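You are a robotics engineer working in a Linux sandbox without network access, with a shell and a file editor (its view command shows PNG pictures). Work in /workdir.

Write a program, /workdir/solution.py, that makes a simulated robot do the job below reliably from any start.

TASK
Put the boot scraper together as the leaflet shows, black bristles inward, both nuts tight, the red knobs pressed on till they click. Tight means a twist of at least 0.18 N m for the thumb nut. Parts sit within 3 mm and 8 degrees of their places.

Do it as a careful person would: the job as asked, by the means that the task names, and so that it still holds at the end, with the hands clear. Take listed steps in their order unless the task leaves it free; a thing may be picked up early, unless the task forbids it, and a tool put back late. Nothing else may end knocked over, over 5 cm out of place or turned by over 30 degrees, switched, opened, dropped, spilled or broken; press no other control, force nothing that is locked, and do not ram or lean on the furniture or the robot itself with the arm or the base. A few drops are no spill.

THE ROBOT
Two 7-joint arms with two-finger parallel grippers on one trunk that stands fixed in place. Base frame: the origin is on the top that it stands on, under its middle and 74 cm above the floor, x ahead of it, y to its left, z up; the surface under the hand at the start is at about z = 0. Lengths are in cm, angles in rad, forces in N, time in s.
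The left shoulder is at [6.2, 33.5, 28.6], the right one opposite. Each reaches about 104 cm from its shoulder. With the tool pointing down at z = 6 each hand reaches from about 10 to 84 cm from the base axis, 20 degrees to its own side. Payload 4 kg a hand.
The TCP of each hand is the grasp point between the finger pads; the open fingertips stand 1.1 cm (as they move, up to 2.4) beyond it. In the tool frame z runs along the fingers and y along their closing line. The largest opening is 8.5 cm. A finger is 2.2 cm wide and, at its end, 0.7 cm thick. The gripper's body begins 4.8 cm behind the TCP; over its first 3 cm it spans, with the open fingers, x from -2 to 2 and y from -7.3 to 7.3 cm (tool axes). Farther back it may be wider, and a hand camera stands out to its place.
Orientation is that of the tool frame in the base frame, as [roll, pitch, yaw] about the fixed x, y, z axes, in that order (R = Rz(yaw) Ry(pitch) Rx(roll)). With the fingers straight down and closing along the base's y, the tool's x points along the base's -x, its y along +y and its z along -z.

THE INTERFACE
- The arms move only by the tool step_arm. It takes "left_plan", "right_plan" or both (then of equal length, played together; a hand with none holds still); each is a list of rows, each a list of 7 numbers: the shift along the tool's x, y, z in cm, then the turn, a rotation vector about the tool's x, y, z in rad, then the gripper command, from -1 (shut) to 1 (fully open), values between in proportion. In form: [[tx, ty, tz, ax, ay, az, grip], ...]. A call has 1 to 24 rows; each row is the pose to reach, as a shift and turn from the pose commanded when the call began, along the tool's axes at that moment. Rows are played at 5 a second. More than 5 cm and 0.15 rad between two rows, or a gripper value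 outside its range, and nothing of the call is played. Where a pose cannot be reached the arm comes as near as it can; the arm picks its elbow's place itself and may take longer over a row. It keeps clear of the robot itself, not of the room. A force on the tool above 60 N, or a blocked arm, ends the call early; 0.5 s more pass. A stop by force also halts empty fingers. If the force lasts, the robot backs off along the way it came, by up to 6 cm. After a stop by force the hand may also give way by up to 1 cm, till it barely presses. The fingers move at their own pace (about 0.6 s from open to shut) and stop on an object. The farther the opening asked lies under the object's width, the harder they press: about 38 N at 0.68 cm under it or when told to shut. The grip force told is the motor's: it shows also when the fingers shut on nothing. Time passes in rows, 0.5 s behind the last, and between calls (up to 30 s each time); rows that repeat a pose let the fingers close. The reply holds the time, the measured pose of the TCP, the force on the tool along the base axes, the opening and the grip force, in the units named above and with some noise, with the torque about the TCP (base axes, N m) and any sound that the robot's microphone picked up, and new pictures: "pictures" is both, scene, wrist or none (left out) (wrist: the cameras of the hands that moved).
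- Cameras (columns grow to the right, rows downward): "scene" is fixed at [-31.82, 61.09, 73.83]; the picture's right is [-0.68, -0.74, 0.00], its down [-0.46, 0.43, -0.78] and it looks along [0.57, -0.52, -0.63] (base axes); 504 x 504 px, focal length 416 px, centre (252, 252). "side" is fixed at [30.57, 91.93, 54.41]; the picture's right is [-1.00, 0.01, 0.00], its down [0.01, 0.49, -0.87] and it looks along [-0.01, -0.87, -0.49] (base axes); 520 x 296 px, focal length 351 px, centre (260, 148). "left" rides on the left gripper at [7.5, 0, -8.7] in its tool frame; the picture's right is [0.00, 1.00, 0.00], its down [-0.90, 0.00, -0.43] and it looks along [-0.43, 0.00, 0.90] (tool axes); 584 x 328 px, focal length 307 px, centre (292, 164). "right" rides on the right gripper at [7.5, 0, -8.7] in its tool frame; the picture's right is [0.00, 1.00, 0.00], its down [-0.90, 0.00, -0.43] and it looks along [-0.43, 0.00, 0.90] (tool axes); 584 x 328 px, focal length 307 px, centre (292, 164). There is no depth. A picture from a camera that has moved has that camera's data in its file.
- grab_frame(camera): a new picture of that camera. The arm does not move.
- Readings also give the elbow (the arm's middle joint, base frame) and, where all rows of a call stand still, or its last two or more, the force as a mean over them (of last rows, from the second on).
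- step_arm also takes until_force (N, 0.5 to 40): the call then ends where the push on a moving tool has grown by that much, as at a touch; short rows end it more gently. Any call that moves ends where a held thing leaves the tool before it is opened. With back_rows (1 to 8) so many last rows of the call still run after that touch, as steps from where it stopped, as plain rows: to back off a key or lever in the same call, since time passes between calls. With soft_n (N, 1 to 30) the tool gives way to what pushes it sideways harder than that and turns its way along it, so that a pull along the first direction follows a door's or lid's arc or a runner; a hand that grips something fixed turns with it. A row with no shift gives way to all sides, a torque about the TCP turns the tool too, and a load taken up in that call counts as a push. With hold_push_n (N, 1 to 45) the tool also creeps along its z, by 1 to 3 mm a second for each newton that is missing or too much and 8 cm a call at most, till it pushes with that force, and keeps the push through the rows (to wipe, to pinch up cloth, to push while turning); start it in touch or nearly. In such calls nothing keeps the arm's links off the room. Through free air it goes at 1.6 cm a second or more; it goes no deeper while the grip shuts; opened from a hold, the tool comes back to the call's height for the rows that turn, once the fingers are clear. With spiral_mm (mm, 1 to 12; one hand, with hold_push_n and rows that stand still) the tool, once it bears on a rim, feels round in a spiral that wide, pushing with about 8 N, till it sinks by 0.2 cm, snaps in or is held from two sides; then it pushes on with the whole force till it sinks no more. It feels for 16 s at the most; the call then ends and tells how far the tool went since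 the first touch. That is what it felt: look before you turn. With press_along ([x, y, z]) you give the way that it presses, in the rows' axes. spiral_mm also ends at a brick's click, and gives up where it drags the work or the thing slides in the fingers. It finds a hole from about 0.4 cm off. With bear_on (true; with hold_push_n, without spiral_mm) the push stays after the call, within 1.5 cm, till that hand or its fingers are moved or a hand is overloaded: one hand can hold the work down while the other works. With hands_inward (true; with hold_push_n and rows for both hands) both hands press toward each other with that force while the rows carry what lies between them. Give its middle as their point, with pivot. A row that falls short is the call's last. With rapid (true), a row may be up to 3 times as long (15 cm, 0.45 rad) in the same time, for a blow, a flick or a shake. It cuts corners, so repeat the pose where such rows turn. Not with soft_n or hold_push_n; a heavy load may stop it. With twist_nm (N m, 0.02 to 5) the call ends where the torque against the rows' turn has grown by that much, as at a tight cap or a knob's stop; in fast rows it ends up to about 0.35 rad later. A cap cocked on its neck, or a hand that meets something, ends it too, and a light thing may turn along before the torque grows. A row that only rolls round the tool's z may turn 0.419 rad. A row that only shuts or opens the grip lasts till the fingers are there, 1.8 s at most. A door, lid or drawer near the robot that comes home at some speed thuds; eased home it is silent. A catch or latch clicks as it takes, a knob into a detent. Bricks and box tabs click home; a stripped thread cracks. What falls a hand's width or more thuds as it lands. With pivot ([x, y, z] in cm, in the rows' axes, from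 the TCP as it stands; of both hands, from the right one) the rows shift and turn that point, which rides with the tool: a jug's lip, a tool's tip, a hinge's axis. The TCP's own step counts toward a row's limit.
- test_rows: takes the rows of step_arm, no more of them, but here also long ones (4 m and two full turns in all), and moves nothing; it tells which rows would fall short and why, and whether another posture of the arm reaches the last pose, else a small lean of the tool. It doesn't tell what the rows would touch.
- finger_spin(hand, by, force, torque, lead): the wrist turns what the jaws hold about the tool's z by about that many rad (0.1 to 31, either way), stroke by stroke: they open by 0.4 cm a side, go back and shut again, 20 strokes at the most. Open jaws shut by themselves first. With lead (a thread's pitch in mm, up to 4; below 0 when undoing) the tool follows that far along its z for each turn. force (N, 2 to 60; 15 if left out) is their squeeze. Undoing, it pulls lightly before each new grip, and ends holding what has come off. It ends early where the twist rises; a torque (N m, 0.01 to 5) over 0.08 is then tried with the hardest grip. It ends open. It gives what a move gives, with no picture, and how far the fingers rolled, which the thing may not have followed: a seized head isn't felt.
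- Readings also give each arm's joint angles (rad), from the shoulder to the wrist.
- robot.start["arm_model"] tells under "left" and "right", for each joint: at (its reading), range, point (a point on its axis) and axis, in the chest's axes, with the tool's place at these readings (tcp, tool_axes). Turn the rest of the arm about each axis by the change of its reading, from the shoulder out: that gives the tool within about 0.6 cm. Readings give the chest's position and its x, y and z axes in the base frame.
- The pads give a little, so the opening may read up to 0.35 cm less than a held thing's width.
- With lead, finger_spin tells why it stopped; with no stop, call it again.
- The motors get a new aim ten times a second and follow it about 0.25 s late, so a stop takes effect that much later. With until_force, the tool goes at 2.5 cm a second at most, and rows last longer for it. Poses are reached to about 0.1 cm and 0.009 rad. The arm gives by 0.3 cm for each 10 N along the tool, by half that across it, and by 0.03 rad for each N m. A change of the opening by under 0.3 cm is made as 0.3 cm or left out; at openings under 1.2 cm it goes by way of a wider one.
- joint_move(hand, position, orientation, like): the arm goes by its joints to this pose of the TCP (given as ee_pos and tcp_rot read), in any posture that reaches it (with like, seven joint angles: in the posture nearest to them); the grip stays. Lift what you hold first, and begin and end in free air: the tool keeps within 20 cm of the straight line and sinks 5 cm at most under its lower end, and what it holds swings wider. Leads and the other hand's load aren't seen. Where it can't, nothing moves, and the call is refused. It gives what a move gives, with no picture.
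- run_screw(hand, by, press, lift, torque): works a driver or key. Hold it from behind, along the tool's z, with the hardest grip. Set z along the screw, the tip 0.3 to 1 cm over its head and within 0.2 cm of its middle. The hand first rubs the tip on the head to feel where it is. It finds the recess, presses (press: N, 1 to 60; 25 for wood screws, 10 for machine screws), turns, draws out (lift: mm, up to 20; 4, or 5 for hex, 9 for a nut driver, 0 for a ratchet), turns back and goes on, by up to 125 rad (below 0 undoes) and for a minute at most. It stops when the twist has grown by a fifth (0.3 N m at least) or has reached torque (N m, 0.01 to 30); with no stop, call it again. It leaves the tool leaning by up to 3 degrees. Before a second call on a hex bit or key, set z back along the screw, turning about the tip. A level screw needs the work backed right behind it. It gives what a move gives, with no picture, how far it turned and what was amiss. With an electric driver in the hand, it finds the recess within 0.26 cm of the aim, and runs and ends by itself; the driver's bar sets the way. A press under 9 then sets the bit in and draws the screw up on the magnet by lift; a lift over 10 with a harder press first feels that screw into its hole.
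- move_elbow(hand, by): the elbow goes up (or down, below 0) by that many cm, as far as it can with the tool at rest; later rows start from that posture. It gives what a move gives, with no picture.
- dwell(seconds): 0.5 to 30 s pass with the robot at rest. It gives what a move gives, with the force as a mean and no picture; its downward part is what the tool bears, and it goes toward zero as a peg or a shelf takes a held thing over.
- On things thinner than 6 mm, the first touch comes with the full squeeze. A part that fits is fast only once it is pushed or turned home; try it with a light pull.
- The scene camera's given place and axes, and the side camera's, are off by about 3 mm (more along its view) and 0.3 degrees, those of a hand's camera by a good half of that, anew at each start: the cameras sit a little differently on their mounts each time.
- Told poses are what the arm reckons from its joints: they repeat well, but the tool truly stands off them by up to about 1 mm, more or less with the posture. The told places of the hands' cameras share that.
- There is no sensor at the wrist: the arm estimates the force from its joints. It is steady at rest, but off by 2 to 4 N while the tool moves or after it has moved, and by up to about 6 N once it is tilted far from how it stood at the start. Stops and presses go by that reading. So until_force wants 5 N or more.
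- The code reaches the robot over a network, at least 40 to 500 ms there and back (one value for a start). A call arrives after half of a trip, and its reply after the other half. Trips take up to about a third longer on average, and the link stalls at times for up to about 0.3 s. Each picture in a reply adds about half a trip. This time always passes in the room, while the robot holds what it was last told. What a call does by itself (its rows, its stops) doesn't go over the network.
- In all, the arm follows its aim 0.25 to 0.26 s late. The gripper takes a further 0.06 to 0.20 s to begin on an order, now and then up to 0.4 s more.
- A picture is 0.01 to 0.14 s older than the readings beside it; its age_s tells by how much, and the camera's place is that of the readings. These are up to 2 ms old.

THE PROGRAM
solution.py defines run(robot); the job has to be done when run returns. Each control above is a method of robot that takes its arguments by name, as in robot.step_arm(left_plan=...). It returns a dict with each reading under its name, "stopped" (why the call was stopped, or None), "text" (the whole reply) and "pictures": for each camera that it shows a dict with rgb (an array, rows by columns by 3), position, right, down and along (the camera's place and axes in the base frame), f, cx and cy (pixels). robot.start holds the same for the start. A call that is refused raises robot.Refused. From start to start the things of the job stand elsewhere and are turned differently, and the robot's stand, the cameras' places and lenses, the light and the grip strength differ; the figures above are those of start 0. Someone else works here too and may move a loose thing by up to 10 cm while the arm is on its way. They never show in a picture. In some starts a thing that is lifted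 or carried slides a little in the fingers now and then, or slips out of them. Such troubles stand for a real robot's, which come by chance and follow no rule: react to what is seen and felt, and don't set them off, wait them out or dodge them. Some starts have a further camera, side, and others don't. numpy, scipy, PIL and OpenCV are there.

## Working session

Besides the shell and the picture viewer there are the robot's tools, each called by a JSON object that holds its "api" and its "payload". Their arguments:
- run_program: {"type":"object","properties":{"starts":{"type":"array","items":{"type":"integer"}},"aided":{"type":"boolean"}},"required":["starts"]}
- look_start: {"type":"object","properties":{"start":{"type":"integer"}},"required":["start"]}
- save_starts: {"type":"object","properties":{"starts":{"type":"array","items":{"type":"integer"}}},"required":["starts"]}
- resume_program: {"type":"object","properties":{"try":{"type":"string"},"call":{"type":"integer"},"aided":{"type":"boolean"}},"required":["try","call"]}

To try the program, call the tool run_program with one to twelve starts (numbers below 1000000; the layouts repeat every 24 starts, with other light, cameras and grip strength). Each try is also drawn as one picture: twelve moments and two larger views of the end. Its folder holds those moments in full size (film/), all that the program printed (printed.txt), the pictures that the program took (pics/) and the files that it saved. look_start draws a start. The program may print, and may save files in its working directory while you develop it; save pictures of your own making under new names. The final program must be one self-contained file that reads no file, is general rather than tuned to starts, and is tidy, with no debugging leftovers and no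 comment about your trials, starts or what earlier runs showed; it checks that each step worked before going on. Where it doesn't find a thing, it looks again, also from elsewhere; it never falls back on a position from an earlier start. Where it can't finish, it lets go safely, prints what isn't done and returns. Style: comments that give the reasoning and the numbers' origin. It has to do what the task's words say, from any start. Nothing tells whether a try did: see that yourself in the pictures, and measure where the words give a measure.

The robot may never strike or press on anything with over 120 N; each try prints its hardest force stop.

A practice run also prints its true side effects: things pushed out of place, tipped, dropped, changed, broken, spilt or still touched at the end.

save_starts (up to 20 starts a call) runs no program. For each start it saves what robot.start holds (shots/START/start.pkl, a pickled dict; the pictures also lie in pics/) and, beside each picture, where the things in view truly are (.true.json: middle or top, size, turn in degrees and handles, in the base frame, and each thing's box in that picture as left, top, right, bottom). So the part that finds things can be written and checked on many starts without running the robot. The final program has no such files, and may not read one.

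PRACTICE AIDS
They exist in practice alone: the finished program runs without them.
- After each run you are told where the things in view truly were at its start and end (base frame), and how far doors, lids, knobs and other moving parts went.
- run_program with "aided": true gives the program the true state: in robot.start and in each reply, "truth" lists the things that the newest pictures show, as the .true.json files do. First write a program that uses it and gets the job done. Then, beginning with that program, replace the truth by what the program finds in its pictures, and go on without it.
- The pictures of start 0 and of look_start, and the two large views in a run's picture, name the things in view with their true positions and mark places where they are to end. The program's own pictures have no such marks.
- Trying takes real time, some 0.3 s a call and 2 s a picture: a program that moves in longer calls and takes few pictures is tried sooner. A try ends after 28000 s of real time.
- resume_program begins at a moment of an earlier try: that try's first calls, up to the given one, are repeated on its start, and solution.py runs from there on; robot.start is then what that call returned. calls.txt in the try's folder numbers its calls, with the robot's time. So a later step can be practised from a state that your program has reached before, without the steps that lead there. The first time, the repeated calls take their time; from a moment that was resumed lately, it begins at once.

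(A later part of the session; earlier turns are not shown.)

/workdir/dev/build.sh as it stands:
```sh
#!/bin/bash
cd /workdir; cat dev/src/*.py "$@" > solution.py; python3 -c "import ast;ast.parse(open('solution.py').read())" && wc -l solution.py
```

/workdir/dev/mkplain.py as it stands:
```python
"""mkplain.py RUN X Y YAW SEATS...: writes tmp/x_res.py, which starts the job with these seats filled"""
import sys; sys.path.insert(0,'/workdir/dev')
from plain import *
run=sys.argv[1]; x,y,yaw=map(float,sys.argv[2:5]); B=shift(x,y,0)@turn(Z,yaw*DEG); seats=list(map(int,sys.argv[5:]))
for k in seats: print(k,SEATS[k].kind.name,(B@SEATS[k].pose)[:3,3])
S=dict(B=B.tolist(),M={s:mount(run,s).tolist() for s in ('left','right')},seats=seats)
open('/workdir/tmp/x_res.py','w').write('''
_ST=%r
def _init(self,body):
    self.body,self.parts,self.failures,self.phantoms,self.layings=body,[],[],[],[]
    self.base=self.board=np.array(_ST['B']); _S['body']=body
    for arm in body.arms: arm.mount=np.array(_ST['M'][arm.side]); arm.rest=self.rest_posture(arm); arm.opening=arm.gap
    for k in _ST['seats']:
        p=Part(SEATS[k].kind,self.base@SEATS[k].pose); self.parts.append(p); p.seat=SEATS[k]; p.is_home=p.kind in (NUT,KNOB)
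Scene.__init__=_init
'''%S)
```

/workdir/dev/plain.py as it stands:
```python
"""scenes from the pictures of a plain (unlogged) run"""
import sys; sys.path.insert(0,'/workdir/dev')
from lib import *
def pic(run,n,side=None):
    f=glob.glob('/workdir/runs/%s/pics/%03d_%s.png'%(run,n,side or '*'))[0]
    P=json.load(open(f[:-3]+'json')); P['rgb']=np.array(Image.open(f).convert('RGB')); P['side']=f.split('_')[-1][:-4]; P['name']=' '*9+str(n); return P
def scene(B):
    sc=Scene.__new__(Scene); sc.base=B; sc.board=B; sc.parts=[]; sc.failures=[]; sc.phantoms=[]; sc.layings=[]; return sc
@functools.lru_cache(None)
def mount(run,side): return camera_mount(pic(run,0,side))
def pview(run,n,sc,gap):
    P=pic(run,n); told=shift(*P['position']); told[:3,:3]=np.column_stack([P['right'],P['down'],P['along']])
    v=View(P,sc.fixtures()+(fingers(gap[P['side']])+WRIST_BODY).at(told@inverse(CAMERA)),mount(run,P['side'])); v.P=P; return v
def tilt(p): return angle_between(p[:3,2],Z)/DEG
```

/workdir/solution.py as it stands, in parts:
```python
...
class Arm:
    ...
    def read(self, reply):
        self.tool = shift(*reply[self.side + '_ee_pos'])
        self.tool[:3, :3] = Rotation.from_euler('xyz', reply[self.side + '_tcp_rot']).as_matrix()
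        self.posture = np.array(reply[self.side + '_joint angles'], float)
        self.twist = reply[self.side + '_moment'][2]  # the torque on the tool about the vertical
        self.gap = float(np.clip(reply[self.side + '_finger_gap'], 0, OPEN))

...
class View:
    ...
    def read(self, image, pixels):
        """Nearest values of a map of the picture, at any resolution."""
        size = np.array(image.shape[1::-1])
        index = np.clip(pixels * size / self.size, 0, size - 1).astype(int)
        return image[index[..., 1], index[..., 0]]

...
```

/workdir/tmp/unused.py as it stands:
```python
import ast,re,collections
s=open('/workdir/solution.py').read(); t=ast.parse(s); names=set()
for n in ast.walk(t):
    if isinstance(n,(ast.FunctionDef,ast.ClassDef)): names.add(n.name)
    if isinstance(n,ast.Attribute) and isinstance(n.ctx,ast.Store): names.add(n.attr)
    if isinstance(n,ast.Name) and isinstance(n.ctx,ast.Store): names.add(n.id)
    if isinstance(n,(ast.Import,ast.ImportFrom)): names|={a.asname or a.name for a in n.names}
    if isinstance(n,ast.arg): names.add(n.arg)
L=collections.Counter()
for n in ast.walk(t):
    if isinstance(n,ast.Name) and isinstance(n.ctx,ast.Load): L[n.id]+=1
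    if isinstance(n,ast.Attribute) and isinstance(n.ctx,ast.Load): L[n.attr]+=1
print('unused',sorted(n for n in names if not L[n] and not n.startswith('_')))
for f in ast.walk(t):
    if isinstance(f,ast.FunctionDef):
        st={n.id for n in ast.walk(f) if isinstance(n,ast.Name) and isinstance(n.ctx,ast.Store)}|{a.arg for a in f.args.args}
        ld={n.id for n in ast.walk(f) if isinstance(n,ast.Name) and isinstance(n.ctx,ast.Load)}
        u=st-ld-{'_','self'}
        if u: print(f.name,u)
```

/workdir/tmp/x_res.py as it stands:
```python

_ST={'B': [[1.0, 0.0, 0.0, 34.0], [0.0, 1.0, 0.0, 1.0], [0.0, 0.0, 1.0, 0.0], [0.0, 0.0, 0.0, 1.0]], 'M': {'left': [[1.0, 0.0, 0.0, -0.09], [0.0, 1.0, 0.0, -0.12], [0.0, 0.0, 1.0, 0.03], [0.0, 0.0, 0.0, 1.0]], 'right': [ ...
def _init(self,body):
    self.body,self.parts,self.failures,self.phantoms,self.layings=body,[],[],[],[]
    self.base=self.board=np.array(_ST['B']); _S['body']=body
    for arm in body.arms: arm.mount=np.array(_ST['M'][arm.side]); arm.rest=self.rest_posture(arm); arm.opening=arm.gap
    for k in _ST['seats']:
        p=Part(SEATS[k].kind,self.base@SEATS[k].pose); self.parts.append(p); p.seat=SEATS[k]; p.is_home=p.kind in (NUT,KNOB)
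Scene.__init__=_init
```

```bash
cd /workdir; export OMP_NUM_THREADS=1; grep -v -E "^ *[0-9.]+ {5,}" runs/034_start610/log.txt | grep -v -E "view |base_in|in hand|tuck" | head -42 | cut -c1-150; grep -B7 -A2 "didn't shut" runs/034_start610/log.txt | head -14 | cut -c1-170; python3 dev/mkplain.py 032_start601 51 -4 270 0 1 2 3 4 5 >/dev/null; dev/build.sh dev/log.py tmp/x_res.py
```

```text
  84.9 survey 
 133.5    survey -> base [34.09  1.02  0.  ] missing [0, 0, 0, 0, 0] cpu 75.5
 133.5 examine sole brush at [-0.2 -5.4  4.9] tilt 157
 169.4    examine -> sole brush at [-0.1 -5.4  4.9] tilt 158 err [ 0.08 -0.07 -0.07] tilt 158/158 cpu 2.5
 169.4 take sole brush right slant 22 open +1.4 hold [-3.    0.   -0.72]
 191.1 put_down 
 191.1    put_down SETBACK no clear way for the right arm
 191.1    move SETBACK no clear way for the right arm
 191.1 PRINT Setback: no clear way for the right arm.
 191.1 put_down 
 221.6    put_down ->  cpu 1.2
 221.6 survey 
 319.3    survey -> base [34.03  0.99  0.  ] missing [0, 0, 0, 0, 0] cpu 127.9
 319.3 examine sole brush at [-5.4 24.2  3.3] tilt 0
 355.4    examine -> sole brush at [-5.4 24.3  3.1] tilt 0 err [ 0.    0.08 -0.23] tilt 0/0 cpu 1.2
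 355.4 take sole brush left slant 0 open +1.4 hold [-3.    0.    2.97]
 380.9 insert seat 0 left slant 1 open +1.4
 390.8    insert -> True off [ 0.08  0.09 -0.16] cpu 0.7
 398.4    confirm -> True sole brush err [-0.07 -0.01 -0.  ] tilt 0/0 cpu 0.5
 398.4 examine sole brush at [-14.3  34.9   3.2] tilt 1
 407.0    examine -> sole brush at [-14.2  34.9   3.3] tilt 0 err [ 0.02  0.04 -0.08] tilt 0/0 cpu 1.0
 407.0 take sole brush left slant 20 open +1.4 hold [-3.8   0.    3.21]
 434.4 insert seat 1 left slant 20 open +0.6
 444.9    insert -> True off [ 0.06  0.01 -0.09] cpu 0.6
 452.1    confirm -> True sole brush err [-0.07 -0.01 -0.  ] tilt 0/0 cpu 0.5
 452.1 examine sole brush at [26.4 36.   1.6] tilt 92
 459.2    examine -> sole brush at [26.2 36.3  1.4] tilt 93 err [ 0.01  0.07 -0.19] tilt 93/92 cpu 1.0
 459.2 take sole brush left slant 3 open +1.4 hold [-3.   -2.76  2.18]
 480.8    take SETBACK the fingers didn't shut on the sole brush
 480.8    move SETBACK the fingers didn't shut on the sole brush
 480.8 PRINT Setback: the fingers didn't shut on the sole brush.
 480.8 survey 
 573.4    survey -> base [34.04  1.05  0.  ] missing [0, 0, 0, 0, 0] cpu 120.5
 610.2    confirm -> True sole brush err [-0.04  0.05 -0.  ] tilt 0/0 cpu 0.6
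 615.2    confirm -> True sole brush err [-0.06 -0.05 -0.  ] tilt 0/0 cpu 0.5
 615.2 examine sole brush at [23.3 39.9  1.6] tilt 90
 623.8    examine -> sole brush at [23.3 39.9  1.5] tilt 91 err [ 0.04  0.02 -0.12] tilt 91/90 cpu 1.1
 623.8 take sole brush left slant 1 open +1.4 hold [-3.   -2.76  2.18]
 649.2 put_down 
 669.1    put_down ->  cpu 1.0
 669.1 examine sole brush at [-8.9 30.   3.4] tilt 0
 674.5    examine -> sole brush at [-11.7  28.4   2.7] tilt 92 err [-0.04  0.06 -0.12] tilt 92/92 cpu 1.5
 471.5       joint l 0 {'dq': 0.01} [60.58 40.29 11.16] F [ 0.5 -1.9  0.3] Mz 0.02 gap 5.72 el [35. 37. 58.] 
 471.5     view 042_take
 474.3       step_ l 2 {'until_force': 12} [60.42 40.3   6.66] F [0.2 0.4 0.3] Mz 0.3 gap 5.72 el [37. 37. 57.] 
 475.9       step_ l 5 {'until_force': 12} [60.45 40.22  4.81] F [ 0.1 -2.8  9.5] Mz 0.28 gap 5.81 el [38. 37. 56.] 
 477.8       step_ l 2 {} [60.78 40.3   5.38] F [ 1.1 -0.9 15.8] Mz -0.09 gap 0.00 el [37. 37. 56.] 
 479.8       step_ l 2 {} [60.78 40.32  5.34] F [-0.2 -0.7  0.1] Mz -0.07 gap 5.76 el [37. 37. 56.] 
 480.8       step_ l 2 {} [60.14 40.17 10.07] F [ 0.3 -1.  -1.3] Mz -0.04 gap 5.76 el [36. 37. 58.] 
 480.8    take SETBACK the fingers didn't shut on the sole brush
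 480.8    move SETBACK the fingers didn't shut on the sole brush
 480.8 PRINT Setback: the fingers didn't shut on the sole brush.
 480.8 survey 
 483.4       joint l 0 {'dq': 0.01} [36.15 40.45 32.84] F [ 0.9 -0.4 -0.3] Mz -0.19 gap 5.76 el [15. 34. 70.] 
2425 solution.py
```

{"api": "resume_program", "payload": {"try": "032_start601", "call": 492, "aided": true}}

```text
start 601: the program ran to its end; ended at 2356 s after 608 calls; force stops 0; side effects: none; picture: runs/035_start601/film.png
truly, at the start (base frame, cm): sole brush middle [56.7, 12.8, 3.4], turned -108.0 degrees; sole brush middle [81.5, 12.3, 3.4], turned 51.0 degrees; sole brush middle [70.7, 4.3, 3.4], turned 3.0 degrees; clamp bar middle [78.0, -10.0, 3.5], turned 180.0 degrees; clamp bar middle [78.0, -15.5, 3.5], turned 0.0 degrees; side brush middle [23.0, -0.9, 2.9], turned -178.0 degrees; side brush middle [13.5, -0.2, 2.9], turned 90.0 degrees; side brush middle [13.1, -22.3, 2.4], turned 88.0 degrees; side brush middle [11.3, -11.1, 2.9], turned -79.0 degrees; thumb nut middle [31.2, 7.8, 2.1], turned 166.0 degrees; red knob middle [19.9, 9.2, 2.3], turned -7.0 degrees; thumb nut middle [12.9, 12.1, 2.0], turned -171.0 degrees; red knob middle [9.4, 16.7, 1.1], turned -131.0 degrees; boot scraper leaflet middle [51.0, -31.3, 13.3], turned 180.0 degrees; boot scraper base middle [51.0, -4.0, 8.3], turned 180.0 degrees; boot scraper board middle [51.0, -4.0, 1.0], turned 180.0 degrees
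truly, at the end (base frame, cm): sole brush middle [46.1, -4.1, 4.6], turned 180.0 degrees; sole brush middle [56.0, -3.9, 4.6], turned 0.0 degrees; sole brush middle [51.0, -4.1, 4.6], turned 0.0 degrees; clamp bar middle [51.1, -11.9, 4.9], turned 0.0 degrees; clamp bar middle [51.1, 4.0, 4.9], turned -180.0 degrees; side brush middle [61.9, -4.0, 9.1], turned 180.0 degrees; side brush middle [40.2, -4.1, 9.1], turned 0.0 degrees; side brush middle [40.2, -4.0, 12.5], turned 0.0 degrees; side brush middle [61.9, -4.0, 12.5], turned 180.0 degrees; thumb nut middle [51.0, -12.4, 4.5], turned 96.0 degrees; red knob middle [38.8, -4.0, 15.4], turned -35.0 degrees; thumb nut middle [51.0, 4.4, 4.5], turned -14.0 degrees; red knob middle [63.2, -4.0, 15.4], turned 122.0 degrees; boot scraper leaflet middle [51.0, -31.3, 13.3], turned 180.0 degrees
Setback: a side brush won't go onto its seat.
Setback: a side brush slipped from the fingers.
Setback: a side brush slipped from the fingers.
The boot scraper is put together.
sim 2356 real 3641
```

```bash
cd /workdir; export OMP_NUM_THREADS=1; dev/build.sh; grep -v -E "^ *[0-9.]+ {5,}" runs/035_start601/log.txt | grep -v -E "view |base_in|tuck|measured" | head -100 | cut -c1-150
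```

```text
2329 solution.py
1062.7 survey 
1077.7    survey -> base [50.73 -3.89  0.  ] missing [0, 0, 0, 0, 0] cpu 10.5
1077.7 examine thumb nut at [-6.2 23.9  2.5] tilt 92
1095.7    examine -> thumb nut at [-6.1 24.   2.4] tilt 88 err [-0.15  0.07 -0.08] tilt 88/90 cpu 1.2
1095.7 take thumb nut right slant 17 open +1.4 hold [1.85 0.   0.59]
1115.7    in hand moved [0.07 0.01 0.06] [-0.02  0.08  0.08] err [-0.1   0.09 -0.14] tilt 90/90
1115.7 put_down 
1128.1    put_down ->  cpu 0.6
1128.1 examine thumb nut at [-6.  24.1  2.5] tilt 90
1135.7    examine -> thumb nut at [-6.  24.1  2.4] tilt 89 err [-0.12  0.07 -0.12] tilt 89/90 cpu 1.4
1135.7 take thumb nut right slant 16 open +1.4 hold [1.85 0.   0.59]
1158.0    in hand moved [ 0.05 -0.    0.04] [-0.02  0.6   0.07] err [-0.1   0.09 -0.17] tilt 91/90
1158.0 put_down 
1182.9    put_down ->  cpu 1.0
1182.9 examine thumb nut at [  9.1 -23.9   2.5] tilt 90
1190.3    examine -> thumb nut at [  9.  -23.9   2.5] tilt 87 err [-0.07  0.05 -0.02] tilt 87/90 cpu 0.9
1190.3 take thumb nut left slant 27 open +1.4 hold [1.84 0.   2.15]
1222.7    in hand moved [-0.05 -0.    0.09] [ 0.03 -2.68  0.04] err [-0.08  0.01 -0.09] tilt 91/90
1222.7 put_down 
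1222.7    REFUSED joint_move the robot refused a move (it found no way there; nothing moved)
1226.3    REFUSED joint_move the robot refused a move (it found no way there; nothing moved)
1247.0    put_down ->  cpu 1.1
1247.0 examine thumb nut at [-12.   36.1   2. ] tilt 0
1256.0    examine -> thumb nut at [-12.2  35.8   1.8] tilt 1 err [-0.   -0.05 -0.18] tilt 1/0 cpu 0.8
1256.0 take thumb nut left slant 29 open +1.4 hold [1.06 0.   2.93]
1276.7    in hand moved [ 0.04 -0.03 -0.02] [-0.06 -0.31 -0.03] err [ 0.01 -0.05 -0.12] tilt 1/1
1276.7 put_down 
1290.0    put_down ->  cpu 0.5
1290.0 examine thumb nut at [-12.   21.1   2. ] tilt 0
1297.9    examine -> thumb nut at [-12.   20.9   1.8] tilt 1 err [-0.01  0.   -0.19] tilt 1/0 cpu 1.0
1297.9 take thumb nut left slant 1 open +1.4 hold [-0.    0.    3.01]
1317.6    in hand moved [ 0.02 -0.01 -0.03] [-0.03 -0.42  0.  ] err [-0.06  0.03 -0.19] tilt 1/0
1323.9 insert seat 6 left slant 1 open +0.6
1323.9    in hand moved [-0.05  0.01 -0.04] [ 0.27  0.77 -0.01] err [-0.04  0.07 -0.11] tilt 1/1
1326.9    in hand moved [-0.01  0.    0.03] [ 0.05  0.   -0.  ] err [-0.02 -0.03 -0.09] tilt 0/0
1332.7    insert -> True off [ 0.28 -0.13  0.43] cpu 0.5
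1341.8    confirm -> True thumb nut err [-0.28  0.11 -0.  ] tilt 0/0 cpu 0.3
1341.8 tighten 
1686.4    confirm -> True thumb nut err [-0.28  0.11 -0.  ] tilt 0/0 cpu 0.4
1686.4    tighten ->  cpu 1.1
1686.4 examine side brush at [ -3.  -27.9   2.8] tilt 180
1693.4    examine -> side brush at [ -3.  -27.8   2.8] tilt 180 err [-0.08  0.07 -0.15] tilt 180/0 cpu 0.9
1693.4 take side brush left slant 0 open +1.4 hold [-4.    1.27  1.75]
1713.5    in hand moved [0.   0.01 0.  ] [ 0.48  0.13 -0.3 ] err [-0.01  0.04 -0.21] tilt 0/0
1713.5    fit SETBACK a side brush won't go onto its seat
1713.5    move SETBACK a side brush won't go onto its seat
1713.5 PRINT Setback: a side brush won't go onto its seat.
1713.5 put_down 
1726.1    put_down ->  cpu 0.4
1726.1 survey 
1742.1    survey -> base [51.02 -3.86  0.  ] missing [0, 0, 0, 0, 0] cpu 6.7
1742.1 examine side brush at [  3.1 -24.1   2.8] tilt 180
1755.7    examine -> side brush at [  3.1 -24.2   2.8] tilt 180 err [ 0.04  0.02 -0.11] tilt 180/0 cpu 1.1
1755.7 take side brush left slant 0 open +1.4 hold [2.5  1.27 1.75]
1775.1    in hand moved [0.02 0.   0.01] [ 0.29 -0.07  0.48] err [-0.02  0.03 -0.13] tilt 1/1
1782.1 insert seat 7 left slant 0 open +1.4
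1782.1    in hand moved [ 0.01 -0.02 -0.1 ] [-0.09 -0.08 -0.04] err [-0.06 -0.07 -0.09] tilt 0/0
1785.2    in hand moved [ 0.02 -0.01  0.05] [-0.19  0.25  0.06] err [-0.06 -0.1  -0.13] tilt 0/0
1796.3    insert -> True off [-0.03 -0.2  -0.13] cpu 0.6
1806.7    confirm -> True side brush err [ 0.02  0.14 -0.  ] tilt 0/2 cpu 0.3
1806.7 examine side brush at [ -3.7 -37.6   2.8] tilt 0
1815.5    examine -> side brush at [ -3.6 -37.6   2.8] tilt 0 err [-0.04 -0.01 -0.1 ] tilt 0/0 cpu 0.8
1815.5 take side brush left slant 0 open +1.4 hold [2.5  1.27 1.75]
1839.0    in hand moved [ 0.02 -0.04  0.02] [-0.1  -0.18  0.22] err [-0.01  0.03 -0.13] tilt 1/0
1849.2 insert seat 8 left slant 0 open +1.4
1849.2    in hand moved [-0.05  0.05 -0.08] [ 0.04  0.79 -0.11] err [-0.05  0.06 -0.18] tilt 1/1
1852.3    in hand moved [0.01 0.   0.03] [0.13 0.09 0.01] err [-0.09  0.02 -0.08] tilt 0/0
1863.4    insert -> True off [ 0.02 -0.27 -0.15] cpu 0.5
1874.2    confirm -> True side brush err [ 0.02  0.23 -0.  ] tilt 0/0 cpu 0.3
1874.2 examine side brush at [  7.1 -39.7   2.7] tilt 179
1882.7    examine -> side brush at [  7.2 -39.7   2.8] tilt 180 err [ 0.01  0.04 -0.12] tilt 180/0 cpu 0.9
1882.7 take side brush left slant 0 open +1.4 hold [2.5  1.27 1.75]
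1904.0    take SETBACK a side brush slipped from the fingers
1904.0    move SETBACK a side brush slipped from the fingers
1904.0 PRINT Setback: a side brush slipped from the fingers.
1904.0 survey 
1922.1    survey -> base [51.05 -3.88  0.  ] missing [0, 0, 0, 0, 0] cpu 3.2
1932.8    confirm -> True side brush err [ 0.05  0.21 -0.  ] tilt 0/0 cpu 0.4
1942.1    confirm -> True side brush err [ 0.05  0.13 -0.  ] tilt 0/2 cpu 0.4
1942.1 examine side brush at [ 18.6 -37.8   2.2] tilt 14
1957.0    examine -> side brush at [ 18.8 -38.    2.2] tilt 13 err [-0.04 -0.15 -0.14] tilt 13/15 cpu 1.3
1957.0 examine side brush at [  7.1 -40.    2.8] tilt 179
1966.9    examine -> side brush at [  7.  -40.1   3. ] tilt 180 err [-0.09  0.07  0.11] tilt 180/0 cpu 0.9
1966.9 take side brush right slant 20 open +1.4 hold [-3.2   1.27  2.  ]
1988.6    in hand moved [ 0.05 -0.02  0.16] [ 0.27  1.35 -0.62] err [-0.06 -0.07 -0.09] tilt 1/0
1995.8 insert seat 9 right slant 19 open +1.4
1995.8    in hand moved [ 0.02  0.01 -0.08] [ 0.  -0.6  0.1] err [-0.05  0.06 -0.08] tilt 1/1
1998.7    in hand moved [-0.03 -0.    0.07] [ 0.03 -0.38 -0.07] err [-0.12  0.11  0.03] tilt 1/2
2006.8    insert -> True off [-0.12 -0.08 -0.1 ] cpu 0.5
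2015.9    confirm -> True side brush err [ 0.05  0.13 -0.  ] tilt 0/1 cpu 0.3
2015.9 examine side brush at [ 18.8 -38.    2.2] tilt 13
2026.5    examine -> side brush at [ 18.8 -38.    2.2] tilt 13 err [-0.02 -0.13 -0.1 ] tilt 13/15 cpu 1.3
2026.5 shove side brush at [ 18.8 -38.    2.2] tilt 13
2050.3    shove -> True cpu 0.1
2050.3 examine side brush at [ 18.8 -42.9   2.2] tilt 13
2058.8    examine -> side brush at [ 20.  -42.8   1.7] tilt 0 err [0.   0.02 0.03] tilt 0/0 cpu 0.9
2058.8 take side brush right slant 35 open +1.4 hold [5.18 1.27 2.01]
2081.4    in hand moved [0.01 0.01 0.06] [-0.11 -0.25  0.77] err [0.03 0.01 0.04] tilt 0/0
2081.4 put_down 
2086.2    put_down SETBACK a side brush slipped from the fingers
```

```bash
cd /workdir && md5sum solution.py tmp/final_candidate_1.py && wc -l solution.py && python3 tmp/unused.py; python3 -c "import ast;ast.parse(open('solution.py').read())"; grep -n "open(\|import " solution.py | head -20
```

```text
0602c0efbb0e56453cf66001ad44ab03  solution.py
de52882d9cf2f22bf0cae0d6027116c3  tmp/final_candidate_1.py
2329 solution.py
unused ['run']
13:import contextlib
14:import functools
15:import heapq
16:import itertools
17:import re
19:import cv2
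20:import numpy as np
21:from scipy import ndimage
22:from scipy.spatial.transform import Rotation
```

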